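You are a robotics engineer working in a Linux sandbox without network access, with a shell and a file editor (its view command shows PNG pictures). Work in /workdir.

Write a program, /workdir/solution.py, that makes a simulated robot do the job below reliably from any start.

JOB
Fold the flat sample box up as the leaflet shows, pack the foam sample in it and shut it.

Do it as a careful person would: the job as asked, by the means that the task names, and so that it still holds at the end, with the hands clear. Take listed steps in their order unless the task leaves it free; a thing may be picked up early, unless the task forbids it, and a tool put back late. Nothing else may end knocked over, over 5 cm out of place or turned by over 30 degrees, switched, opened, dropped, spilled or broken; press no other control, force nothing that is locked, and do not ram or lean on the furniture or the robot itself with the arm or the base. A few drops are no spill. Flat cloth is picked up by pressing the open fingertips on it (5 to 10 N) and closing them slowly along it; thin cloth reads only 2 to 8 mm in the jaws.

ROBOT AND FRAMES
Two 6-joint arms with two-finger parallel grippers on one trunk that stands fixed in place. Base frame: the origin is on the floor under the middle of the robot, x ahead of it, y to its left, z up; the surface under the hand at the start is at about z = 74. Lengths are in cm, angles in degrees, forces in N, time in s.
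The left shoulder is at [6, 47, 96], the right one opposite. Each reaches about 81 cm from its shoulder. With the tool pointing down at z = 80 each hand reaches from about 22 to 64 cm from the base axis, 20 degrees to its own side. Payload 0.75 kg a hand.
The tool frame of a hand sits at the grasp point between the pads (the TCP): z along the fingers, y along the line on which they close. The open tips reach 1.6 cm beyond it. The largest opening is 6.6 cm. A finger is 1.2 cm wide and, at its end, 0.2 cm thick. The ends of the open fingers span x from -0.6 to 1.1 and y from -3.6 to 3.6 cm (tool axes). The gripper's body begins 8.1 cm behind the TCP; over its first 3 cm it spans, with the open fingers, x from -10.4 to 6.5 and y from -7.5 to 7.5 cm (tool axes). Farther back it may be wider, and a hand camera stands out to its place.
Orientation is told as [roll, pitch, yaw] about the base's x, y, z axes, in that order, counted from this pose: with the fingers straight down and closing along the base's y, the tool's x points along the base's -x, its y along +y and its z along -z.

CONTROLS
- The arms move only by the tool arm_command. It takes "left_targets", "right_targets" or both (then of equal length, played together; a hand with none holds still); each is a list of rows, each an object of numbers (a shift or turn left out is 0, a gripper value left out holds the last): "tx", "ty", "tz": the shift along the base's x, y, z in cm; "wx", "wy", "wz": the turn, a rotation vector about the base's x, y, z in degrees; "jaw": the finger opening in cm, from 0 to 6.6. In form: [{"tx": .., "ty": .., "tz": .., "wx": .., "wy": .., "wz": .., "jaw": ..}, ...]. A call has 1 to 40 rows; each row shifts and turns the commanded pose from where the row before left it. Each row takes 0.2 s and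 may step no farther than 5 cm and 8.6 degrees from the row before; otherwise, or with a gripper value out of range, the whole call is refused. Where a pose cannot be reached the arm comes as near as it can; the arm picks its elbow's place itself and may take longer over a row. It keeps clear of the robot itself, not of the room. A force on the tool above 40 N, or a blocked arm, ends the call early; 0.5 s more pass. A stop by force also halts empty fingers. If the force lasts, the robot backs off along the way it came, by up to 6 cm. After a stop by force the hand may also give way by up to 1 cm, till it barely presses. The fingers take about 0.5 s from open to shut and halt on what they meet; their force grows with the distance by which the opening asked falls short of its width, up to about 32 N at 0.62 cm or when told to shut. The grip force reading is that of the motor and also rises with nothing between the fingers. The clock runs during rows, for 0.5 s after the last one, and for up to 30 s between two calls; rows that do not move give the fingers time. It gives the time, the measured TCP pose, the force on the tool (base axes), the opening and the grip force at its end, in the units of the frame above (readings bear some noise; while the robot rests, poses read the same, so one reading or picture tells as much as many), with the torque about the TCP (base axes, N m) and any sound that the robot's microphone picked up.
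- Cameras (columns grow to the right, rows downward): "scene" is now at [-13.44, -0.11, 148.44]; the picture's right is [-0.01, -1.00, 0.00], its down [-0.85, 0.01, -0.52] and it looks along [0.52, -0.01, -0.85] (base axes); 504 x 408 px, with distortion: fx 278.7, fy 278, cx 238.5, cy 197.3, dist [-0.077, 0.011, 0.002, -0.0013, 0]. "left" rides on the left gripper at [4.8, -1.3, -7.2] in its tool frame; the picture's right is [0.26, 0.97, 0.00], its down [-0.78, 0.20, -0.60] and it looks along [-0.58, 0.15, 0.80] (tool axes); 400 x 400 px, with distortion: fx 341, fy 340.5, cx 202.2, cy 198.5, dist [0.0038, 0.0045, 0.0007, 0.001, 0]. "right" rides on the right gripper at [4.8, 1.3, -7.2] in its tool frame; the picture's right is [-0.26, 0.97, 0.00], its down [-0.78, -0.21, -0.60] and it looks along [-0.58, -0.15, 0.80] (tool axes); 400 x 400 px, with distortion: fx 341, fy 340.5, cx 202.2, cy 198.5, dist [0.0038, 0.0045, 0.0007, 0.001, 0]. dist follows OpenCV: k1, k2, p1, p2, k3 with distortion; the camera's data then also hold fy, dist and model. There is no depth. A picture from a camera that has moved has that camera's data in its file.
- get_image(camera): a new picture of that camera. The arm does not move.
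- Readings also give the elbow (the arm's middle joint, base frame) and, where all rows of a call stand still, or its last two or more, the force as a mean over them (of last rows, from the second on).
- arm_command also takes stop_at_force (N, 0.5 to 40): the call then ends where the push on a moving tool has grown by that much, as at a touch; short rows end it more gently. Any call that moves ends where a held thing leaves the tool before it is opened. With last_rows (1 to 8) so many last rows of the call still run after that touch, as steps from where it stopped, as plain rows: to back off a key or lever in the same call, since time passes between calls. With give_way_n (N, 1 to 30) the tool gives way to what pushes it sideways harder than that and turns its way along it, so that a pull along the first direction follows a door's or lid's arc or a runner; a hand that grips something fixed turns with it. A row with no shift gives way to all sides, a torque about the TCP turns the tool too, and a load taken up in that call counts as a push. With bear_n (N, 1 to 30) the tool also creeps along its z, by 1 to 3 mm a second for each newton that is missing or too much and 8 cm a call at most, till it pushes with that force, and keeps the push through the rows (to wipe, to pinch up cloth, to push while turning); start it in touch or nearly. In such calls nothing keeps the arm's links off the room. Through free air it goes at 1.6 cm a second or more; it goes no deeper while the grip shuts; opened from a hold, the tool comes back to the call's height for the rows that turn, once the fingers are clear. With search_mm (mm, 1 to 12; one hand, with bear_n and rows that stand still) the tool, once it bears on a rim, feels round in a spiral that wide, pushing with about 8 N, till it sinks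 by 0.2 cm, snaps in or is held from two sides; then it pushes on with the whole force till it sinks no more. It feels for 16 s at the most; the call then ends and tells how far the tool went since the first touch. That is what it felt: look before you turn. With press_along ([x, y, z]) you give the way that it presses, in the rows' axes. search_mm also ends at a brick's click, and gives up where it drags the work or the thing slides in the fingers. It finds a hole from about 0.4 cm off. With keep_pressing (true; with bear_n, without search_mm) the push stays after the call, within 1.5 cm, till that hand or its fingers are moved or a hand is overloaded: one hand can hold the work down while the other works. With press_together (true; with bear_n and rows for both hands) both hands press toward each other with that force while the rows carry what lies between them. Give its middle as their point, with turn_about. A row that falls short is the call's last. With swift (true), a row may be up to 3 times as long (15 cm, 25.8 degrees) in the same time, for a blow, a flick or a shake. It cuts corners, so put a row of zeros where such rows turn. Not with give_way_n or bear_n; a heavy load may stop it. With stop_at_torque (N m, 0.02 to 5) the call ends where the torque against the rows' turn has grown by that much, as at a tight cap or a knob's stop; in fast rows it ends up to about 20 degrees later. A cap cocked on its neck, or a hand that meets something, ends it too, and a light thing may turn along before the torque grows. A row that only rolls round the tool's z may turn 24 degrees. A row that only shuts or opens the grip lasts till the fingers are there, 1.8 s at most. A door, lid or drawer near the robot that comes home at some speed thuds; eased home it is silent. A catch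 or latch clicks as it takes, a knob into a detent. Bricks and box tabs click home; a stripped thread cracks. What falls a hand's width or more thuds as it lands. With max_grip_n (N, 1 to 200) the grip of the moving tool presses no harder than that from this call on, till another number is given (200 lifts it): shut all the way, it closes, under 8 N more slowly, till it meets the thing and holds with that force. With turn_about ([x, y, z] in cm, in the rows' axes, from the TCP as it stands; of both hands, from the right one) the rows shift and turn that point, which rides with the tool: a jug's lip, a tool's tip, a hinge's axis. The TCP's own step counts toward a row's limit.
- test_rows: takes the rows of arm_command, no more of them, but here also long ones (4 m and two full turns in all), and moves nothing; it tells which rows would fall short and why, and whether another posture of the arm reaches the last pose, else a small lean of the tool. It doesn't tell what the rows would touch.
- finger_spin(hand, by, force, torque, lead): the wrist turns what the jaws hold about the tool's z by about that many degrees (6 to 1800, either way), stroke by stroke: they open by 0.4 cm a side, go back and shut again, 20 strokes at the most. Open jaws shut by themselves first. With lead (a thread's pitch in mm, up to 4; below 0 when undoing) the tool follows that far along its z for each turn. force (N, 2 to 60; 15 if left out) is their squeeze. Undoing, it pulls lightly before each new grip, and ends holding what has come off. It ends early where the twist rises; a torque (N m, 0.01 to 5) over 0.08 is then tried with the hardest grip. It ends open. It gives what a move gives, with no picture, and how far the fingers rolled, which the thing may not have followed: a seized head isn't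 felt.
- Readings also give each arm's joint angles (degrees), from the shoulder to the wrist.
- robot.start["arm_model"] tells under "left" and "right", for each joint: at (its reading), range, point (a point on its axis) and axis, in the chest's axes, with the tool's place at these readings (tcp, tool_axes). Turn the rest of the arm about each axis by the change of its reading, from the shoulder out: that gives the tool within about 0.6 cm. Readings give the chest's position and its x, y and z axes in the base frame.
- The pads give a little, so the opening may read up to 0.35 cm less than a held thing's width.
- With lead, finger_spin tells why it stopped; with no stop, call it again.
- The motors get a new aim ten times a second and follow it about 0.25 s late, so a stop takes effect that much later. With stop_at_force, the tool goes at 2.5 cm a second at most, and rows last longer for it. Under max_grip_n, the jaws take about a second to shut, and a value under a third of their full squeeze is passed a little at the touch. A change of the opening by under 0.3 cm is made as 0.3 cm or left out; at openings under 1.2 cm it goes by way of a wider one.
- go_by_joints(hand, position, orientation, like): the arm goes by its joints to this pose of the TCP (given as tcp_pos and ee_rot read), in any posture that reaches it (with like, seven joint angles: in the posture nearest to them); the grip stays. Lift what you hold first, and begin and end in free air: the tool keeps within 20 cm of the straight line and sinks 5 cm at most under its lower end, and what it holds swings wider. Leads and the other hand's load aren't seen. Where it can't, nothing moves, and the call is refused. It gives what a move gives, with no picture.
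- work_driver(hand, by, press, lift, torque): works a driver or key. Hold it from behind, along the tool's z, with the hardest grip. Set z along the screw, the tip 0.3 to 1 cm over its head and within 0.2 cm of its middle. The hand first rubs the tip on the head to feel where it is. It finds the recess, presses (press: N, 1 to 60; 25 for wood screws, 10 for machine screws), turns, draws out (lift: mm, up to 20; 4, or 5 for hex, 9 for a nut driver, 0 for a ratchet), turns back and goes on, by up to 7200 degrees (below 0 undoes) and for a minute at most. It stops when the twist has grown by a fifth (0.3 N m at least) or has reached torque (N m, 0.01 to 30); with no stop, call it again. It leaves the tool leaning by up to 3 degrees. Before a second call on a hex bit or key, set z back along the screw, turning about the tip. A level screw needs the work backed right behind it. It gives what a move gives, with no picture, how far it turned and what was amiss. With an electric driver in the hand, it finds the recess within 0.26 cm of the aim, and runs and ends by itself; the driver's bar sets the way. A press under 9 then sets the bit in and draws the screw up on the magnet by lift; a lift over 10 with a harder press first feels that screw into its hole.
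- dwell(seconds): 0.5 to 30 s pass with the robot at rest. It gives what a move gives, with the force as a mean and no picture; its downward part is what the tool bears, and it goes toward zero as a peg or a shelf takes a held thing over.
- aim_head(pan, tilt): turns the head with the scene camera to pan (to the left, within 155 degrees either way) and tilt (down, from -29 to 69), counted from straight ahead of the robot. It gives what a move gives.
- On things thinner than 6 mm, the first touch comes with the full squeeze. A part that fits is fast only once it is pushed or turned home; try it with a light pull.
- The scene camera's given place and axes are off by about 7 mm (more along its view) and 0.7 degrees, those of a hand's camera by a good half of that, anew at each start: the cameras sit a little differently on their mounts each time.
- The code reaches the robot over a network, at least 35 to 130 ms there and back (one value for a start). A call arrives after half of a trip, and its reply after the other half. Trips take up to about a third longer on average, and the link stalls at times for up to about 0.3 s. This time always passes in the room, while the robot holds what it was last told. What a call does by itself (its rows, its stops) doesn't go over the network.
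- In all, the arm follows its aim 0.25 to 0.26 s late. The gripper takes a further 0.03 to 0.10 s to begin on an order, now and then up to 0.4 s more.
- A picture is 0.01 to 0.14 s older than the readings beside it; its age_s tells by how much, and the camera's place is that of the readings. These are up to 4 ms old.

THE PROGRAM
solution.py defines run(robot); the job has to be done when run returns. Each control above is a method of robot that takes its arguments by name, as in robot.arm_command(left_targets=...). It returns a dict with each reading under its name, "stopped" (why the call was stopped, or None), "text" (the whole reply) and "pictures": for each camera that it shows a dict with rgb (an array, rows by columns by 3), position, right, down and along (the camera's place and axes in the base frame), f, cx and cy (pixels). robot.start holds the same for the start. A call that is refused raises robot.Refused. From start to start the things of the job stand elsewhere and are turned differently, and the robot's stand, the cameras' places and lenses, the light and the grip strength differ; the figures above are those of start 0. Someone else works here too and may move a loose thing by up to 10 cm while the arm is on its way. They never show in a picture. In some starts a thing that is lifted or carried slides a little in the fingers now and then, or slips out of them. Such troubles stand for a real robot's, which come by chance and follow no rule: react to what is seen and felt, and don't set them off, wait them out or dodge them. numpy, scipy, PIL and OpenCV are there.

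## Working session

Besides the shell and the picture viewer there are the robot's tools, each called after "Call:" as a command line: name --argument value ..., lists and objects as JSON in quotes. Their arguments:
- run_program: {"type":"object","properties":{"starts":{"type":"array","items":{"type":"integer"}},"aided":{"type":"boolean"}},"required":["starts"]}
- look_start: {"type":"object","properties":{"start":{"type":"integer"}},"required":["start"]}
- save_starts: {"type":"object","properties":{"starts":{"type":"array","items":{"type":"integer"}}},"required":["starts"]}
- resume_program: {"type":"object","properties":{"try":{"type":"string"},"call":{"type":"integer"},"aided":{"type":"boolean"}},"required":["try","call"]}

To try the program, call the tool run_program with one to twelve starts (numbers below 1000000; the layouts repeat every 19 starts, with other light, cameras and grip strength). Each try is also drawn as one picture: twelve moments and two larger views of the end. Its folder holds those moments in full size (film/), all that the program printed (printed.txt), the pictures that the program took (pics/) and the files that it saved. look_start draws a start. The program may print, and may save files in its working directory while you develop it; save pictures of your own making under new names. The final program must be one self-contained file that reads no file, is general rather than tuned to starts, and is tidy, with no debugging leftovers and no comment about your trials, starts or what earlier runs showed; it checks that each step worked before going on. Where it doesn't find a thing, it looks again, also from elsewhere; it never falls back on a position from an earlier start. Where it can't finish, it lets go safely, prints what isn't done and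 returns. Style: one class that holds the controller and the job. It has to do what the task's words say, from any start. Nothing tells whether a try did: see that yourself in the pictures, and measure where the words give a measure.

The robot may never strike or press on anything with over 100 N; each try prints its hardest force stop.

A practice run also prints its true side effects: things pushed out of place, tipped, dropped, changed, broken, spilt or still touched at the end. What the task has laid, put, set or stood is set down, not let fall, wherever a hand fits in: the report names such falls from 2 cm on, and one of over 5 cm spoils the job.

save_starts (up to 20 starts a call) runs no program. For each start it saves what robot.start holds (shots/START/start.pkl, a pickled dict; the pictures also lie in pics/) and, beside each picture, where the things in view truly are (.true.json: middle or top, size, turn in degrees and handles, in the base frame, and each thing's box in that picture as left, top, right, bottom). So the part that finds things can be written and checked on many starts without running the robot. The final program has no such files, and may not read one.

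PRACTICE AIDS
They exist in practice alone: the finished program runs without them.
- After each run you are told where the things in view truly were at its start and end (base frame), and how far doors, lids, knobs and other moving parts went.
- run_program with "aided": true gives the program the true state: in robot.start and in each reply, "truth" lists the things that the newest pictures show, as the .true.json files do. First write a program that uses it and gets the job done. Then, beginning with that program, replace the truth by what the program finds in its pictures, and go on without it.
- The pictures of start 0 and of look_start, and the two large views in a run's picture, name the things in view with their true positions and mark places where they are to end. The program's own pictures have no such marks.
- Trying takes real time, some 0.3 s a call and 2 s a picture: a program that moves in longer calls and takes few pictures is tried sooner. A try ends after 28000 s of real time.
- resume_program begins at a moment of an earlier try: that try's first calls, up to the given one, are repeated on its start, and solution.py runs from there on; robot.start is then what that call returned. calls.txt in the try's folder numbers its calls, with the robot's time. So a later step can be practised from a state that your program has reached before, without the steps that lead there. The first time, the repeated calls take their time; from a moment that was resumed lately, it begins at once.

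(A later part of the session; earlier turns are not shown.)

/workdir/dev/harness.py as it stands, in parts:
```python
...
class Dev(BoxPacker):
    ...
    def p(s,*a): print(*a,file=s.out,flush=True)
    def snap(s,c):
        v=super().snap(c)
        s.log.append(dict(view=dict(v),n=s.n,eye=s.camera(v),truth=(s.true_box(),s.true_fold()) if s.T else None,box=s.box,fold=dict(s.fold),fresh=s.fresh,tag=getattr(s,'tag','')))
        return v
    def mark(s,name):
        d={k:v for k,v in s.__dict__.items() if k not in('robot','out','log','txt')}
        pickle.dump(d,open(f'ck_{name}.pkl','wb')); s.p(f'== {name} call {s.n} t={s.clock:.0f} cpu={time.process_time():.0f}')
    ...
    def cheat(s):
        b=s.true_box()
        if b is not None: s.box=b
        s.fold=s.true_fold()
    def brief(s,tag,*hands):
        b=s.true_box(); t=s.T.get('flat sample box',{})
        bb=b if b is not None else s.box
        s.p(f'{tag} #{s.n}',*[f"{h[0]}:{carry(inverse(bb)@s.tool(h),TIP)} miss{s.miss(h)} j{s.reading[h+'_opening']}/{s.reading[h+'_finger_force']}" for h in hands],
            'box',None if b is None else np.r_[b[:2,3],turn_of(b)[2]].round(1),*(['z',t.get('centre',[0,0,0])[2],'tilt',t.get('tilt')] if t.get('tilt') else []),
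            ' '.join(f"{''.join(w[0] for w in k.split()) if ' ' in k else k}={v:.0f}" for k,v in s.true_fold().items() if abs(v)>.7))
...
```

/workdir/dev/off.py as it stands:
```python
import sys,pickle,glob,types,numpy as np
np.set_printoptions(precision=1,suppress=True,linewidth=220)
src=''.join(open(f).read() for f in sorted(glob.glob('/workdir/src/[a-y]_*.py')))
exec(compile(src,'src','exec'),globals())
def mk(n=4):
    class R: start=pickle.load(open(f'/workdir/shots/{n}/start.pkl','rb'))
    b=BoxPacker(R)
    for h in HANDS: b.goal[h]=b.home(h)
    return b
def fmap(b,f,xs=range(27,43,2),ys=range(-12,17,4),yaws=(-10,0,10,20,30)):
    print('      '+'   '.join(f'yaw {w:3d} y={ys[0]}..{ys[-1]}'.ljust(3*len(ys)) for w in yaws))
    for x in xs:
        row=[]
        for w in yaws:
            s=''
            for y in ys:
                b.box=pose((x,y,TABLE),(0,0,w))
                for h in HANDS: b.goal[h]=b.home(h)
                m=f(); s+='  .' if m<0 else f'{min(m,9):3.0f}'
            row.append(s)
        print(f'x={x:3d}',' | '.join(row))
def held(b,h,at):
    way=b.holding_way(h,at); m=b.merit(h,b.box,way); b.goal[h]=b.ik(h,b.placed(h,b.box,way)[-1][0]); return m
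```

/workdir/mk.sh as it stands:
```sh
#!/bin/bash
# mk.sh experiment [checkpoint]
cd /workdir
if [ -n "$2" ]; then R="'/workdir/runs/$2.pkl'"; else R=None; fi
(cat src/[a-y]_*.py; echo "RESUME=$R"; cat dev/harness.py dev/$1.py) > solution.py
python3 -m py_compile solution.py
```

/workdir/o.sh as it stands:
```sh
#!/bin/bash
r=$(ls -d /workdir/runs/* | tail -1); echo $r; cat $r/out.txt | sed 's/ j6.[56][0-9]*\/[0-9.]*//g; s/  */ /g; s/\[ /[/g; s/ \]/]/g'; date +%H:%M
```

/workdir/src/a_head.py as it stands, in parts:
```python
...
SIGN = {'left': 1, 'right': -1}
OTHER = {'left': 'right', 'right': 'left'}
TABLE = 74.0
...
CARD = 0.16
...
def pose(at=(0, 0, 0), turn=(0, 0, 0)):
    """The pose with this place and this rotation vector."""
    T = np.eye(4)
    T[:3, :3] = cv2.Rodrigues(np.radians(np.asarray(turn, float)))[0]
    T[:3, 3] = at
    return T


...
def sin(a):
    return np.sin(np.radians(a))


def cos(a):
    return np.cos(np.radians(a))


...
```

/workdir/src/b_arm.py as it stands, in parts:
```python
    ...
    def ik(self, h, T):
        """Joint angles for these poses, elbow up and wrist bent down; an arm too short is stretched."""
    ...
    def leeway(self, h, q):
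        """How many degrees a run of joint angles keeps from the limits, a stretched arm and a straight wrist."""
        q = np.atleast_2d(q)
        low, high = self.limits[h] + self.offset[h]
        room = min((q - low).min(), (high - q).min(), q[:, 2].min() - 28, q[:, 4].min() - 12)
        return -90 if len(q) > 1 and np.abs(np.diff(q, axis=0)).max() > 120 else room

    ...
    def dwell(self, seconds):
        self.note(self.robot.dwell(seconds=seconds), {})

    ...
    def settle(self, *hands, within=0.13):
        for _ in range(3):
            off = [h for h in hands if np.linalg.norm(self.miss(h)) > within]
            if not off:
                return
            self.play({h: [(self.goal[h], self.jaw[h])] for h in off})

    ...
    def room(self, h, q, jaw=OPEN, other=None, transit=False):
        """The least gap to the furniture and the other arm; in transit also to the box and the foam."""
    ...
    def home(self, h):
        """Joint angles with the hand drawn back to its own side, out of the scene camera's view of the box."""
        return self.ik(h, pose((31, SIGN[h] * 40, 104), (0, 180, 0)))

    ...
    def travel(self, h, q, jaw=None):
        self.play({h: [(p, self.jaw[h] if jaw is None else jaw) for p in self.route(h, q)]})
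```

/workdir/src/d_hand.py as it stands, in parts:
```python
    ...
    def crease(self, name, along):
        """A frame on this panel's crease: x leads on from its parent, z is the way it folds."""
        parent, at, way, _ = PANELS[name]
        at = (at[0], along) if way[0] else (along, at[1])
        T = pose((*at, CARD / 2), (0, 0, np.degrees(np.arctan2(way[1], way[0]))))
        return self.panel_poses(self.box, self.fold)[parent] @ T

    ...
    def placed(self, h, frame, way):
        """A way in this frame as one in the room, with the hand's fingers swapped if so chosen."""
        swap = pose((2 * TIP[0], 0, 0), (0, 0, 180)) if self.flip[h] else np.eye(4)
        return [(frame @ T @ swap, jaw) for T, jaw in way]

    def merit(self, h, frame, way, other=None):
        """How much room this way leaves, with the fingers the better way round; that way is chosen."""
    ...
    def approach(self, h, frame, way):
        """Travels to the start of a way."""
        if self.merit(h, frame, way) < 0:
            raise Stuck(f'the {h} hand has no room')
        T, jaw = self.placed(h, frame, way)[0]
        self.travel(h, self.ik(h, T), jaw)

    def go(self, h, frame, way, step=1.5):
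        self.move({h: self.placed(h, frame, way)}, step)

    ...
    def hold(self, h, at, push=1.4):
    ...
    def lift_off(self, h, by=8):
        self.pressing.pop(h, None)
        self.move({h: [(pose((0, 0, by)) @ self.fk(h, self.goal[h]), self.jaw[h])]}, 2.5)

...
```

Call:
resume_program --try "017_start4" --call 41 --aided true

```text
start 4: the program ran to its end; ended at 218 s after 62 calls; force stops 0; side effects: sample box is still touched; picture: runs/020_start4/film.png
truly, at the start (base frame, cm): flat sample box middle [36.2, 4.1, 74.1], turned 10.0 degrees; foam sample middle [36.8, -24.4, 75.7], turned 47.0 degrees; flat sample box inside top [36.2, 4.3, 74.2], turned 10.0 degrees; flat sample box inner wall middle [39.2, -12.8, 74.1], turned to -0.0 degrees (shut 90.0, open 0.0); flat sample box left front ear middle [26.2, -9.5, 74.1], turned to -0.0 degrees (shut 90.0, open 0.0); flat sample box wall top middle [38.7, -10.0, 74.1], turned to -0.0 degrees (shut 90.0, open 0.0); flat sample box front wall middle [38.2, -7.3, 74.1], turned to -0.0 degrees (shut 90.0, open 0.0); flat sample box back wall middle [34.1, 15.5, 74.1], turned to -0.0 degrees (shut 90.0, open 0.0); flat sample box left back ear middle [22.2, 13.3, 74.1], turned to 0.0 degrees (shut 90.0, open 0.0); flat sample box lid middle [32.1, 26.5, 74.1], turned to 0.0 degrees (shut 90.0, open 0.0); flat sample box right back ear middle [46.1, 17.6, 74.1], turned to 0.0 degrees (shut 90.0, open 0.0); flat sample box left side middle [24.2, 2.0, 74.1], turned to 0.0 degrees (shut 90.0, open 0.0); flat sample box left lid wing middle [20.9, 24.9, 74.1], turned to 0.0 degrees (shut 90.0, open 0.0); flat sample box right side middle [48.2, 6.3, 74.1], turned to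 0.0 degrees (shut 90.0, open 0.0); flat sample box right front ear middle [50.2, -5.2, 74.1], turned to -0.0 degrees (shut 90.0, open 0.0); flat sample box right lid wing middle [43.2, 28.9, 74.1], turned to 0.0 degrees (shut 90.0, open 0.0)
truly, at the end (base frame, cm): flat sample box middle [39.9, 3.0, 74.1], turned 12.0 degrees; foam sample middle [36.8, -24.4, 75.7], turned 47.0 degrees; flat sample box inside top [39.9, 3.1, 74.2], turned 12.0 degrees; flat sample box back wall middle [37.6, 14.3, 74.1], turned to 0.1 degrees (shut 90.0, open 0.0); flat sample box left side middle [30.3, 1.0, 76.7], turned to 84.9 degrees (shut 90.0, open 0.0); flat sample box left front ear middle [32.4, -10.5, 76.6], turned to -5.8 degrees (shut 90.0, open 0.0); flat sample box left back ear middle [27.7, 12.2, 76.6], turned to -5.7 degrees (shut 90.0, open 0.0); flat sample box right side middle [49.6, 5.0, 76.7], turned to 83.8 degrees (shut 90.0, open 0.0); flat sample box front wall middle [42.3, -8.3, 74.1], turned to -0.0 degrees (shut 90.0, open 0.0); flat sample box wall top middle [42.9, -11.1, 74.1], turned to -0.0 degrees (shut 90.0, open 0.0); flat sample box lid middle [35.3, 25.3, 74.1], turned to -0.1 degrees (shut 90.0, open 0.0); flat sample box inner wall middle [43.4, -13.9, 74.1], turned to -0.0 degrees (shut 90.0, open 0.0); flat sample box right lid wing middle [46.3, 28.0, 74.1], turned to 0.1 degrees (shut 90.0, open 0.0); flat sample box left lid wing middle [24.1, 23.3, 74.1], turned to 0.1 degrees (shut 90.0, open 0.0); flat sample box right front ear middle [52.0, -6.4, 76.7], turned to -0.6 degrees (shut 90.0, open 0.0); flat sample box lid flap middle [33.1, 35.8, 74.1], turned to 0.0 degrees (shut 90.0, open 0.0)
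truly, parts that move: flat sample box inner wall turns from 90 (shut) to 0 (open) degrees: -0 at the start, -0 to -0 on the way, -0 at the end; flat sample box left front ear turns from 90 (shut) to 0 (open) degrees: -0 at the start, -19.7 to 1.7 on the way, -5.8 at the end; flat sample box wall top turns from 90 (shut) to 0 (open) degrees: -0 at the start, -0 to -0 on the way, -0 at the end; flat sample box front wall turns from 90 (shut) to 0 (open) degrees: -0 at the start, -0 to 0.2 on the way, -0 at the end; flat sample box back wall turns from 90 (shut) to 0 (open) degrees: -0 at the start, -2.1 to 0.1 on the way, 0.1 at the end; flat sample box left back ear turns from 90 (shut) to 0 (open) degrees: 0 at the start, -19.6 to 0.2 on the way, -5.7 at the end; flat sample box lid turns from 90 (shut) to 0 (open) degrees: 0 at the start, -0.8 to 0.2 on the way, -0.1 at the end; flat sample box right back ear turns from 90 (shut) to 0 (open) degrees: 0 at the start, -14.6 to 0.2 on the way, -0.6 at the end
```

```bash
cd /workdir && ./o.sh
```

```text
/workdir/runs/020_start4
pry 4.35 #48 l:[12.92 3.57 3.85] miss[-0.11 -0.06 -0.17] box [32.2 7.3 7.4] 
pry 4.40 #53 l:[12.75 3.46 3.94] miss[-0.1 -0.01 -0.26] box [31.9 7.6 8.5] fs=8
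pry 4.78 #61 l:[12.32 3.72 4.1] miss[-0.01 0.25 -0.41] box [31.9 7.6 8.6] fs=18
90 #63 l:[7.56 3.97 4.22] miss[-0.3 -0.09 0.23] box [31.8 7.6 8.8] fs=77
150 #64 l:[3.3 3.79 2.75] miss[-0.4 0.09 -0.41] box [31.8 7.6 8.8] fs=141 fbe=-4
held #65 l:[3.15 3.77 2.58] miss[-0.24 0.13 -0.24] box [31.8 7.6 8.7] fs=145 fbe=-15
free #66 l:[8.92 4.05 7.82] miss[0.46 -0.05 0.42] box [31.8 7.6 8.7] fs=84
== far call 69 t=164 cpu=1
pinch #75 l:[9.66 3.04 2.72] miss[-0.16 0.06 -0.22] j0.08/33.5 box [31.9 7.3 9.] fs=90
lift 1.5 #76 l:[9.61 3. 3.92] miss[0.05 -0.03 0.08] j0.08/32.4 box [31.6 7.4 8.8] z 74.8 tilt 3 back=-1 fs=87
{'name': 'flat sample box', 'centre': [32.2, 7.4, 74.8], 'size': [19.2, 17.9, 0.2], 'yaw': 10.0, 'tilt': 3, 'foot_top_z': [74.2, 75.5]}
lift 4 #77 l:[9.48 2.98 6.7] miss[-0.03 0.03 -0.2] j0.08/32.9 box [31.5 7.4 8.4] z 76.4 tilt 10 back=-2 lid=-1 fs=80 nfe=2
{'name': 'flat sample box', 'centre': [32.1, 7.4, 76.4], 'size': [19.2, 17.9, 0.2], 'yaw': 9.0, 'tilt': 10, 'foot_top_z': [74.6, 78.2]}
down #78 l:[9.66 3.01 2.66] miss[0.03 -0.08 -0.16] j0.08/33.0 box [31.7 7.5 8.9] fs=90 nfe=1
dragged #84 l:[9.61 3.32 7.45] miss[-0.04 -0.3 0.55] j3.99/0.1 box [39.2 2.9 10.5] fs=84 nfe=1
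hold #88 l:[0.11 5.95 0.47] miss[-0.18 0.03 -0.06] box [39.2 2.9 10.4] fs=84 nfe=1
pry 5.00 #97 r:[-11.78 -4.94 4.02] miss[-0.58 -0.13 -0.33] box [39.3 2.9 10.7] fs=84 ns=13 nfe=1
90 #99 r:[-6.67 -4.79 4.63] miss[0.27 -0.1 -0.04] box [39.3 2.9 11.] fs=84 ns=86 nfe=1
150 #100 r:[-2.88 -4.85 2.82] miss[-0.02 -0.11 -0.48] box [39.3 2.9 11.] fs=84 ns=144 nfe=-8 nbe=-8
held #101 r:[-2.73 -4.83 2.66] miss[-0.17 -0.16 -0.32] box [39.3 2.9 11.] fs=84 ns=146 nfe=-20 nbe=-20
free #102 r:[-8.91 -5.12 8.13] miss[-0.48 0.11 0.12] box [39.3 2.9 11.] fs=84 ns=85 nfe=-6 nbe=-6
== sides call 103 t=218 cpu=1
end 103 218.1
19:50
```

```bash
cd /workdir && cat >> src/d_hand.py <<'EOF'

    def ear_way(self, down, gap=1.6, lean=15):
        """In an ear's frame: one finger sweeps the ear round, then the jaws pinch it toward its wall."""
        def stance(x, outer, inner, depth=2.5):
            return self.stance((x, down * depth, outer), (-sin(lean), down * cos(lean), 0), (0, 0, -1), inner - outer, 1)

        sweep = [stance(*s) for s in ((3.0, -2.2, -2.2), (2.8, -1.6, 1.4), (1.0, -1.5, 3.3), (-1.4, -1.5, 3.3))]
        pinch = [stance(-3.1, -1.0, 2.7), stance(-3.2, -CARD / 2, gap)]
        return [stance(3.0, -2.2, -2.2, -2.5), *sweep, *pinch], [pinch[0], *sweep[:1:-1], stance(1.5, -1.5, 3.3, -2.5)]
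EOF
cat > dev/x6.py <<'EOF'
def ear(d,h,name,gap,hold=5):
    d.cheat(); side=name.split()[0]+' side'; d.fold[side]=90
    F=d.crease(name,14.64*(1 if 'far' in name else -1)); down=-np.sign(F[2,1])
    a,b=d.ear_way(down,gap); d.p(name,'merit',d.merit(h,F,a+b))
    d.approach(h,F,a+b); d.go(h,F,a[1:2]); d.settle(h); d.brief('start',h)
    for w in a[2:]: d.go(h,F,[w],1); d.brief(' ',h)
    d.settle(h); d.dwell(hold); d.brief('held',h); d.go(h,F,b); d.brief('free',h)
def main(d):
    d.snap('scene'); d.cheat()
    ear(d,'right','near front ear',1.6); ear(d,'right','far front ear',.8,2)
    d.travel('right',d.home('right')); d.lift_off('left'); d.travel('left',d.home('left')); d.snap('scene'); d.cheat()
    d.hold('right',(0,-3)); d.brief('hold','right')
    ear(d,'left','near back ear',.3); ear(d,'left','far back ear',1.2,.5)
    d.travel('left',d.home('left')); d.lift_off('right'); d.travel('right',d.home('right')); d.snap('scene'); d.brief('ears'); d.mark('ears')
EOF
./mk.sh x6 020_start4/ck_sides
```

```text
(no output)
```

Call:
resume_program --try "020_start4" --call 103 --aided true

```text
start 4: the program ran to its end; ended at 239 s after 16 calls; force stops 0; side effects: sample box is still touched; picture: runs/021_start4/film.png
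truly, at the start (base frame, cm): flat sample box middle [36.2, 4.1, 74.1], turned 10.0 degrees; foam sample middle [36.8, -24.4, 75.7], turned 47.0 degrees; flat sample box inside top [36.2, 4.3, 74.2], turned 10.0 degrees; flat sample box inner wall middle [39.2, -12.8, 74.1], turned to -0.0 degrees (shut 90.0, open 0.0); flat sample box left front ear middle [26.2, -9.5, 74.1], turned to -0.0 degrees (shut 90.0, open 0.0); flat sample box wall top middle [38.7, -10.0, 74.1], turned to -0.0 degrees (shut 90.0, open 0.0); flat sample box front wall middle [38.2, -7.3, 74.1], turned to -0.0 degrees (shut 90.0, open 0.0); flat sample box back wall middle [34.1, 15.5, 74.1], turned to -0.0 degrees (shut 90.0, open 0.0); flat sample box left back ear middle [22.2, 13.3, 74.1], turned to 0.0 degrees (shut 90.0, open 0.0); flat sample box lid middle [32.1, 26.5, 74.1], turned to 0.0 degrees (shut 90.0, open 0.0); flat sample box right back ear middle [46.1, 17.6, 74.1], turned to 0.0 degrees (shut 90.0, open 0.0); flat sample box left side middle [24.2, 2.0, 74.1], turned to 0.0 degrees (shut 90.0, open 0.0); flat sample box left lid wing middle [20.9, 24.9, 74.1], turned to 0.0 degrees (shut 90.0, open 0.0); flat sample box right side middle [48.2, 6.3, 74.1], turned to 0.0 degrees (shut 90.0, open 0.0); flat sample box right front ear middle [50.2, -5.2, 74.1], turned to -0.0 degrees (shut 90.0, open 0.0); flat sample box right lid wing middle [43.2, 28.9, 74.1], turned to 0.0 degrees (shut 90.0, open 0.0)
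truly, at the end (base frame, cm): flat sample box middle [40.3, 3.2, 74.1], turned 13.0 degrees; foam sample middle [36.8, -24.4, 75.7], turned 47.0 degrees; flat sample box inside top [40.3, 3.3, 74.2], turned 13.0 degrees; flat sample box back wall middle [37.7, 14.4, 74.1], turned to 0.2 degrees (shut 90.0, open 0.0); flat sample box left front ear middle [33.4, -10.4, 76.7], turned to 1.2 degrees (shut 90.0, open 0.0); flat sample box left back ear middle [27.9, 12.1, 76.6], turned to -6.6 degrees (shut 90.0, open 0.0); flat sample box right side middle [50.0, 5.4, 76.7], turned to 83.2 degrees (shut 90.0, open 0.0); flat sample box left side middle [30.8, 1.0, 76.7], turned to 84.9 degrees (shut 90.0, open 0.0); flat sample box front wall middle [42.9, -8.1, 74.1], turned to 0.0 degrees (shut 90.0, open 0.0); flat sample box wall top middle [43.6, -10.9, 74.1], turned to 0.1 degrees (shut 90.0, open 0.0); flat sample box inner wall middle [44.2, -13.6, 74.2], turned to 1.1 degrees (shut 90.0, open 0.0); flat sample box lid middle [35.2, 25.4, 74.1], turned to -0.1 degrees (shut 90.0, open 0.0); flat sample box right lid wing middle [46.2, 28.3, 74.1], turned to 0.1 degrees (shut 90.0, open 0.0); flat sample box left lid wing middle [24.1, 23.2, 74.1], turned to 0.1 degrees (shut 90.0, open 0.0); flat sample box right front ear middle [52.6, -6.0, 76.7], turned to -0.6 degrees (shut 90.0, open 0.0); flat sample box lid flap middle [32.8, 35.9, 74.1], turned to 0.0 degrees (shut 90.0, open 0.0)
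truly, parts that move: flat sample box inner wall turns from 90 (shut) to 0 (open) degrees: -0 at the start, -0 to 1.3 on the way, 1.1 at the end; flat sample box left front ear turns from 90 (shut) to 0 (open) degrees: -0 at the start, -19.7 to 9.3 on the way, 1.2 at the end; flat sample box wall top turns from 90 (shut) to 0 (open) degrees: -0 at the start, -0 to 0.1 on the way, 0.1 at the end; flat sample box front wall turns from 90 (shut) to 0 (open) degrees: -0 at the start, -2.8 to 0.2 on the way, 0 at the end; flat sample box back wall turns from 90 (shut) to 0 (open) degrees: -0 at the start, -2.1 to 0.8 on the way, 0.2 at the end; flat sample box left back ear turns from 90 (shut) to 0 (open) degrees: 0 at the start, -19.6 to 0.2 on the way, -6.6 at the end; flat sample box lid turns from 90 (shut) to 0 (open) degrees: 0 at the start, -0.8 to 0.2 on the way, -0.1 at the end; flat sample box right back ear turns from 90 (shut) to 0 (open) degrees: 0 at the start, -14.6 to 0.2 on the way, -0.6 at the end
EXC
```

```bash
cd /workdir && ./o.sh
```

```text
/workdir/runs/021_start4
near front ear merit 6.614318397884982
start #109 r:[-11.8 -11.84 2.73] miss[-0.01 -0.01 -0.13] j0.0/25.5 box [39.3 2.9 11.] fs=84 ns=85 nfe=-6 nbe=-6
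 #110 r:[-9.96 -11.71 2.42] miss[0.22 0.1 0.18] j2.96/0.1 box [39.3 2.9 11.] z 74.2 tilt 1 front=-3 inner=1 back=1 fs=84 ns=113 nfe=9 nbe=-6
 #111 r:[-9.68 -9.9 2.53] miss[0.37 0.16 0.07] j4.75/0.0 box [39.7 3.1 11.9] inner=1 fs=83 ns=139 nbe=-6
 #112 r:[-8.83 -7.42 2.82] miss[-0.44 -0.1 -0.22] j4.79/0.0 box [39.7 3.1 12.] inner=1 fs=83 ns=143 nfe=-11 nbe=-13
 #113 r:[-9.34 -5.52 2.66] miss[0.08 -0.2 -0.06] j3.65/0.1 box [39.7 3.1 12.] inner=1 fs=83 ns=135 nfe=-1 nbe=-7
 #114 r:[-9.33 -5.43 2.67] miss[-0.02 -0.2 -0.07] j1.63/0.1 box [39.7 3.1 12.] inner=1 fs=83 ns=119 nfe=-1 nbe=-7
held #118 r:[-9.59 -5.71 2.45] miss[0.16 0.19 0.15] j1.63/0.0 box [39.7 3.1 12.1] inner=1 fs=83 ns=117 nfe=-1 nbe=-7
free #119 r:[-9.24 -10.51 7.62] miss[-0.16 0.23 -0.02] j4.83/0.1 box [39.7 3.1 12.1] inner=1 fs=83 ns=85 nfe=1 nbe=-7
far front ear merit -5.591878940697981
Traceback (most recent call last):
 File "solution.py", line 802, in run
 try: main(d)
 ~~~~^^^
 File "solution.py", line 816, in main
 ear(d,'right','near front ear',1.6); ear(d,'right','far front ear',.8,2)
 ~~~^^^^^^^^^^^^^^^^^^^^^^^^^^^^^^^^
 File "solution.py", line 811, in ear
 d.approach(h,F,a+b); d.go(h,F,a[1:2]); d.settle(h); d.brief('start',h)
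 ~~~~~~~~~~^^^^^^^^^
 File "solution.py", line 679, in approach
 raise Stuck(f'the {h} hand has no room')
<run_path>.Stuck: the right hand has no room

end 119 239.2
19:55
```

```bash
cd /workdir && python3 - <<'EOF'
s=open('src/d_hand.py').read()
s=s[:s.index("    def ear_way")]
s+='''    def ear_way(self, down, angles, jaw=0, depth=1.7):
        """In an ear's frame: the jaws straddle its upper edge and go round with it."""
        grip, _ = self.stance((3.5, down * depth, 0), (0, down, 0), (0, 0, 1))
        return [(pose(turn=(0, -a, 0)) @ grip, jaw) for a in angles]
'''
open('src/d_hand.py','w').write(s)
EOF
cat > dev/x6.py <<'EOF'
def ear(d,h,name,over,hold=5):
    d.cheat(); side=name.split()[0]+' side'; d.fold[side]=87
    F=d.crease(name,14.64*(1 if 'far' in name else -1)); down=-np.sign(F[2,1]); a=d.fold[name]
    W=lambda *k,**kw:d.ear_way(down,*k,**kw)
    way=W([a],3,-3)+W(np.arange(0,over+1,20)); d.p(name,'merit',d.merit(h,F,way))
    d.approach(h,F,way); d.go(h,F,W([a],3)); d.settle(h); d.go(h,F,W([a])); d.brief('start',h)
    d.go(h,F,W(np.linspace(a,90,9))); d.brief(' ',h); d.go(h,F,W(np.linspace(90,over,8))); d.brief(' ',h)
    d.dwell(hold); d.brief('held',h); d.go(h,F,W(np.linspace(over,90,7))+W([90],2.5)+W([90],2.5,-3)); d.brief('free',h)
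def drag(d,h,x,y,B):
    up=np.array([0,-SIGN[h]*sin(20),-cos(20)])
    P=lambda z,j:d.stance((x,y,z),up,(1,0,0),j)
    d.approach(h,d.box,[P(8,4),P(2.5,4)])
    d.go(h,d.box,[P(2.5,4)]); d.settle(h); d.go(h,d.box,[P(2.5,0)]); d.brief('pinch',h)
    d.go(h,B,[P(2.6,0)],1); d.settle(h); d.go(h,B,[P(2.6,4),P(8,4)]); d.snap('scene'); d.brief('dragged',h); d.cheat()
def main(d):
    d.lift_off('left'); d.snap('scene'); d.cheat()
    drag(d,'right',-9.62,-3,pose((33,3,TABLE),(0,0,0))); d.travel('right',d.home('right'))
    d.hold('left',(0,6)); d.mark('C')
    ear(d,'right','near front ear',155); ear(d,'right','far front ear',162,2)
    d.travel('right',d.home('right')); d.lift_off('left'); d.travel('left',d.home('left')); d.snap('scene'); d.cheat()
    d.hold('right',(0,-3)); d.brief('hold','right')
    ear(d,'left','near back ear',170); ear(d,'left','far back ear',160,.5)
    d.travel('left',d.home('left')); d.lift_off('right'); d.travel('right',d.home('right')); d.snap('scene'); d.brief('ears'); d.mark('ears')
EOF
./mk.sh x6 020_start4/ck_sides
```

```text
(no output)
```

Call:
resume_program --try "020_start4" --call 103 --aided true

```text
start 4: the program ran to its end; ended at 250 s after 22 calls; force stops 0; side effects: sample box is still touched; picture: runs/022_start4/film.png
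truly, at the start (base frame, cm): flat sample box middle [36.2, 4.1, 74.1], turned 10.0 degrees; foam sample middle [36.8, -24.4, 75.7], turned 47.0 degrees; flat sample box inside top [36.2, 4.3, 74.2], turned 10.0 degrees; flat sample box inner wall middle [39.2, -12.8, 74.1], turned to -0.0 degrees (shut 90.0, open 0.0); flat sample box left front ear middle [26.2, -9.5, 74.1], turned to -0.0 degrees (shut 90.0, open 0.0); flat sample box wall top middle [38.7, -10.0, 74.1], turned to -0.0 degrees (shut 90.0, open 0.0); flat sample box front wall middle [38.2, -7.3, 74.1], turned to -0.0 degrees (shut 90.0, open 0.0); flat sample box back wall middle [34.1, 15.5, 74.1], turned to -0.0 degrees (shut 90.0, open 0.0); flat sample box left back ear middle [22.2, 13.3, 74.1], turned to 0.0 degrees (shut 90.0, open 0.0); flat sample box lid middle [32.1, 26.5, 74.1], turned to 0.0 degrees (shut 90.0, open 0.0); flat sample box right back ear middle [46.1, 17.6, 74.1], turned to 0.0 degrees (shut 90.0, open 0.0); flat sample box left side middle [24.2, 2.0, 74.1], turned to 0.0 degrees (shut 90.0, open 0.0); flat sample box left lid wing middle [20.9, 24.9, 74.1], turned to 0.0 degrees (shut 90.0, open 0.0); flat sample box right side middle [48.2, 6.3, 74.1], turned to 0.0 degrees (shut 90.0, open 0.0); flat sample box right front ear middle [50.2, -5.2, 74.1], turned to -0.0 degrees (shut 90.0, open 0.0); flat sample box right lid wing middle [43.2, 28.9, 74.1], turned to 0.0 degrees (shut 90.0, open 0.0)
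truly, at the end (base frame, cm): flat sample box middle [33.3, 3.3, 74.1], turned 1.0 degrees; foam sample middle [36.8, -24.4, 75.7], turned 47.0 degrees; flat sample box inside top [33.3, 3.4, 74.2], turned 1.0 degrees; flat sample box back wall middle [33.1, 14.9, 74.1], turned to 0.1 degrees (shut 90.0, open 0.0); flat sample box right back ear middle [43.0, 14.9, 76.6], turned to -0.6 degrees (shut 90.0, open 0.0); flat sample box left back ear middle [23.0, 14.6, 76.6], turned to -5.7 degrees (shut 90.0, open 0.0); flat sample box right side middle [43.2, 3.5, 76.7], turned to 83.6 degrees (shut 90.0, open 0.0); flat sample box left side middle [23.5, 3.1, 76.7], turned to 84.8 degrees (shut 90.0, open 0.0); flat sample box lid middle [32.9, 26.1, 74.1], turned to -0.1 degrees (shut 90.0, open 0.0); flat sample box front wall middle [33.5, -8.3, 74.1], turned to 0.3 degrees (shut 90.0, open 0.0); flat sample box right lid wing middle [44.3, 26.6, 74.1], turned to 0.1 degrees (shut 90.0, open 0.0); flat sample box left lid wing middle [21.6, 26.2, 74.1], turned to 0.1 degrees (shut 90.0, open 0.0); flat sample box right front ear middle [43.4, -8.2, 76.7], turned to -0.6 degrees (shut 90.0, open 0.0); flat sample box left front ear middle [23.4, -8.5, 76.6], turned to -5.7 degrees (shut 90.0, open 0.0); flat sample box wall top middle [33.6, -11.1, 74.1], turned to 0.1 degrees (shut 90.0, open 0.0); flat sample box inner wall middle [33.6, -13.9, 74.1], turned to 0.0 degrees (shut 90.0, open 0.0)
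truly, parts that move: flat sample box inner wall turns from 90 (shut) to 0 (open) degrees: -0 at the start, -0 to -0 on the way, 0 at the end; flat sample box left front ear turns from 90 (shut) to 0 (open) degrees: -0 at the start, -5.8 to -0 on the way, -5.7 at the end; flat sample box wall top turns from 90 (shut) to 0 (open) degrees: -0 at the start, -0 to 0.1 on the way, 0.1 at the end; flat sample box front wall turns from 90 (shut) to 0 (open) degrees: -0 at the start, -0 to 1.3 on the way, 0.3 at the end; flat sample box back wall turns from 90 (shut) to 0 (open) degrees: -0 at the start, -2 to 0.1 on the way, 0.1 at the end; flat sample box left back ear turns from 90 (shut) to 0 (open) degrees: 0 at the start, -5.7 to 0 on the way, -5.7 at the end; flat sample box lid turns from 90 (shut) to 0 (open) degrees: 0 at the start, -0.8 to 0.1 on the way, -0.1 at the end; flat sample box right back ear turns from 90 (shut) to 0 (open) degrees: 0 at the start, -0.6 to 0 on the way, -0.6 at the end
EXC
```

```bash
cd /workdir && ./o.sh
```

```text
/workdir/runs/022_start4
pinch #111 r:[-9.51 -3.27 2.39] miss[0.1 0.13 0.11] j0.08/32.5 box [38.8 3.2 11.1] fs=84 ns=90 nfe=-6 nbe=-6
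dragged #117 r:[-9.16 -3.38 8.13] miss[-0.15 -0.05 -0.13] j3.99/0.0 box [32.7 3.5 0.1] fs=84 ns=85 nfe=-6 nbe=-6
== C call 125 t=250 cpu=1
near front ear merit -0.9342900059524077
Traceback (most recent call last):
 File "solution.py", line 798, in run
 try: main(d)
 ~~~~^^^
 File "solution.py", line 821, in main
 ear(d,'right','near front ear',155); ear(d,'right','far front ear',162,2)
 ~~~^^^^^^^^^^^^^^^^^^^^^^^^^^^^^^^^
 File "solution.py", line 808, in ear
 d.approach(h,F,way); d.go(h,F,W([a],3)); d.settle(h); d.go(h,F,W([a])); d.brief('start',h)
 ~~~~~~~~~~^^^^^^^^^
 File "solution.py", line 679, in approach
 raise Stuck(f'the {h} hand has no room')
<run_path>.Stuck: the right hand has no room

end 125 249.7
19:57
```

```bash
cd /workdir && cat > /tmp/t.py <<'EOF'
exec(open('/workdir/dev/off.py').read())
b=mk(); b.leaflet=pose((50.2,8,TABLE),(0,0,0))
for n in ('far side','near side'): b.fold[n]=87
b.box=pose((33,3,TABLE))
for name,h,hy in (('near front ear','right',6),('far front ear','right',6),('near back ear','left',-6),('far back ear','left',-6)):
    def f(pr=False):
        m=held(b,OTHER[h],(0,hy)); F=b.crease(name,14.64*(1 if 'far' in name else -1)); way=b.ear_way(-np.sign(F[2,1]),range(0,161,20))
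        if pr:
            for b.flip[h] in (0,1):
                q=b.ik(h,[T for T,_ in b.placed(h,F,way)]); print(q[:,5],[round(b.leeway(h,p)) for p in q],np.array([b.room(h,p) for p in q]))
        return min(m,b.merit(h,F,way))
    b.box=pose((33,3,TABLE)); print(name,h); f(True); fmap(b,f,xs=range(31,42,2),ys=range(-8,13,4),yaws=(-20,-10,0,10,20,30))
EOF
python3 /tmp/t.py
```

```text
near front ear right
[159.5 137.8 116.7  96.1  76.1  56.7  37.8  19.2   0.7] [16, 34, 35, 37, 36, 35, 33, 32, 32] [-0.7  0.8  2.6  3.3  3.2  3.2  3.3  2.6  0.8]
[ -20.3  -41.6  -62.6  -83.1 -103.1 -122.6 -141.7 -160.6 -179.2] [33, 34, 35, 37, 37, 35, 33, 14, -4] [-0.7  0.8  2.6  3.9  3.8  3.8  3.9  2.6  0.8]
      yaw -20 y=-8..12     yaw -10 y=-8..12     yaw   0 y=-8..12     yaw  10 y=-8..12     yaw  20 y=-8..12     yaw  30 y=-8..12  
x= 31   .  .  .  .  .  . |   .  .  .  .  .  . |   .  .  .  .  .  . |   .  .  .  .  .  . |   .  .  .  .  0  1 |   .  .  .  .  .  .
x= 33   .  .  .  .  .  . |   .  .  .  .  .  . |   .  .  .  .  .  . |   1  1  1  2  2  2 |   .  .  .  .  0  1 |   .  .  .  .  .  .
x= 35   .  .  .  .  .  . |   .  .  .  .  .  . |   1  1  1  1  1  1 |   1  1  1  1  3  3 |   1  .  .  .  1  2 |   .  .  .  .  .  .
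x= 37   .  .  .  .  .  . |   1  1  1  1  1  1 |   3  3  3  3  3  3 |   1  1  1  1  3  4 |   1  0  .  0  1  2 |   0  .  .  .  .  .
x= 39   2  2  2  2  2  . |   3  3  3  3  2  1 |   4  4  4  4  4  3 |   4  1  1  1  4  4 |   1  1  0  1  1  2 |   1  .  .  .  .  .
x= 41   0  0  0  0  0  . |   1  1  1  1  1  . |   4  4  4  4  4  2 |   4  4  4  4  4  3 |   1  1  1  1  1  2 |   1  .  .  .  .  0
far front ear right
[-45.9 -25.   -3.8  17.3  38.4  59.3  79.7  99.9 119.6] [22, 23, 23, 23, 22, 20, 18, 15, 12] [2.6 4.  4.9 3.9 3.3 3.3 3.9 4.9 4. ]
[ 133.6  154.7  176.1 -162.5 -141.2 -120.2  -99.7  -79.5  -59.9] [22, 20, -1, 12, 23, 21, 18, 15, 11] [2.6 4.2 6.1 6.6 6.4 6.4 6.4 4.3 4.2]
      yaw -20 y=-8..12     yaw -10 y=-8..12     yaw   0 y=-8..12     yaw  10 y=-8..12     yaw  20 y=-8..12     yaw  30 y=-8..12  
x= 31   4  4  4  4  4  1 |   4  4  4  4  3  . |   4  3  3  4  .  . |   1  1  1  1  .  . |   .  .  .  .  .  . |   .  .  .  .  .  .
x= 33   4  4  4  4  4  . |   4  4  4  4  2  . |   4  3  3  3  .  . |   2  1  1  .  .  . |   .  .  .  .  .  . |   .  .  .  .  .  .
x= 35   4  4  4  4  3  . |   3  3  3  3  .  . |   2  1  1  1  .  . |   0  .  .  .  .  . |   .  .  .  .  .  . |   .  .  .  .  .  .
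x= 37   3  2  2  2  .  . |   1  1  1  1  .  . |   0  .  .  .  .  . |   .  .  .  .  .  . |   .  .  .  .  .  . |   .  .  .  .  .  .
x= 39   2  0  0  0  .  . |   .  .  .  .  .  . |   .  .  .  .  .  . |   .  .  .  .  .  . |   .  .  .  .  .  . |   .  .  .  .  .  .
x= 41   0  .  .  .  .  . |   .  .  .  .  .  . |   .  .  .  .  .  . |   .  .  .  .  .  . |   .  .  .  .  .  . |   .  .  .  .  .  .
near back ear left
[ -23.3  -44.8  -65.9  -86.3 -106.2 -125.5 -144.4 -163.1  178.5] [27, 28, 29, 30, 32, 33, 31, 12, -3] [-0.7  0.8  2.6  3.9  3.8  3.8  3.9  2.6  0.8]
[156.3 134.5 113.3  92.8  73.   53.8  35.1  16.7  -1.5] [19, 28, 29, 30, 32, 33, 34, 35, 35] [-0.7  0.8  2.6  3.3  3.2  3.2  3.3  2.6  0.8]
      yaw -20 y=-8..12     yaw -10 y=-8..12     yaw   0 y=-8..12     yaw  10 y=-8..12     yaw  20 y=-8..12     yaw  30 y=-8..12  
x= 31   0  .  .  .  .  1 |   .  .  .  .  .  . |   .  .  .  .  .  . |   .  .  .  .  .  . |   .  .  .  .  .  . |   .  .  .  .  .  .
x= 33   0  .  .  .  .  1 |   2  2  1  1  1  1 |   .  .  .  .  .  . |   .  .  .  .  .  . |   .  .  .  .  .  . |   .  .  .  .  .  .
x= 35   1  .  .  .  1  1 |   3  1  1  1  1  1 |   1  1  1  1  1  1 |   .  .  .  .  .  . |   .  .  .  .  .  . |   .  .  .  .  .  .
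x= 37   1  0  .  0  1  1 |   3  1  1  1  1  4 |   3  3  3  3  3  3 |   1  1  1  1  1  1 |   0  0  0  0  0  0 |   .  .  .  .  .  .
x= 39   1  1  0  1  1  1 |   4  1  1  1  4  4 |   4  4  4  4  4  4 |   2  3  3  3  3  3 |   2  2  2  2  2  2 |   1  1  1  1  1  .
x= 41   1  1  1  1  1  4 |   4  4  4  4  4  4 |   4  4  4  4  4  4 |   3  2  1  1  1  1 |   2  0  0  0  0  . |   .  .  .  .  .  .
far back ear left
[ 128.6  149.7  171.2 -167.3 -145.9 -124.8 -104.1  -83.9  -64.2] [30, 25, 4, 8, 29, 29, 27, 25, 22] [2.6 4.2 6.1 6.6 6.4 6.4 6.2 4.1 4.2]
[-50.8 -29.9  -8.7  12.6  33.8  54.7  75.3  95.4 115.2] [29, 30, 31, 31, 30, 29, 27, 25, 23] [2.6 4.  4.9 3.9 3.3 3.3 3.9 4.9 4. ]
      yaw -20 y=-8..12     yaw -10 y=-8..12     yaw   0 y=-8..12     yaw  10 y=-8..12     yaw  20 y=-8..12     yaw  30 y=-8..12  
x= 31   .  .  .  .  .  1 |   .  1  1  1  1  2 |   .  4  3  3  4  4 |   3  4  4  4  4  4 |   4  4  4  4  4  4 |   4  4  4  4  4  4
x= 33   .  .  .  .  .  . |   .  .  1  1  1  1 |   .  3  3  3  3  3 |   1  4  4  4  4  4 |   4  4  4  4  4  4 |   4  4  4  4  4  3
x= 35   .  .  .  .  .  . |   .  .  .  .  .  . |   .  1  1  1  1  1 |   .  3  3  3  3  3 |   2  4  4  4  4  4 |   4  4  4  4  4  2
x= 37   .  .  .  .  .  . |   .  .  .  .  .  . |   .  .  .  .  .  . |   .  1  1  1  1  1 |   .  2  2  2  2  2 |   3  3  3  3  3  .
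x= 39   .  .  .  .  .  . |   .  .  .  .  .  . |   .  .  .  .  .  . |   .  .  .  .  .  . |   .  0  0  0  0  0 |   1  1  1  1  1  .
x= 41   .  .  .  .  .  . |   .  .  .  .  .  . |   .  .  .  .  .  . |   .  .  .  .  .  . |   .  .  .  .  .  . |   .  .  .  .  .  .
```

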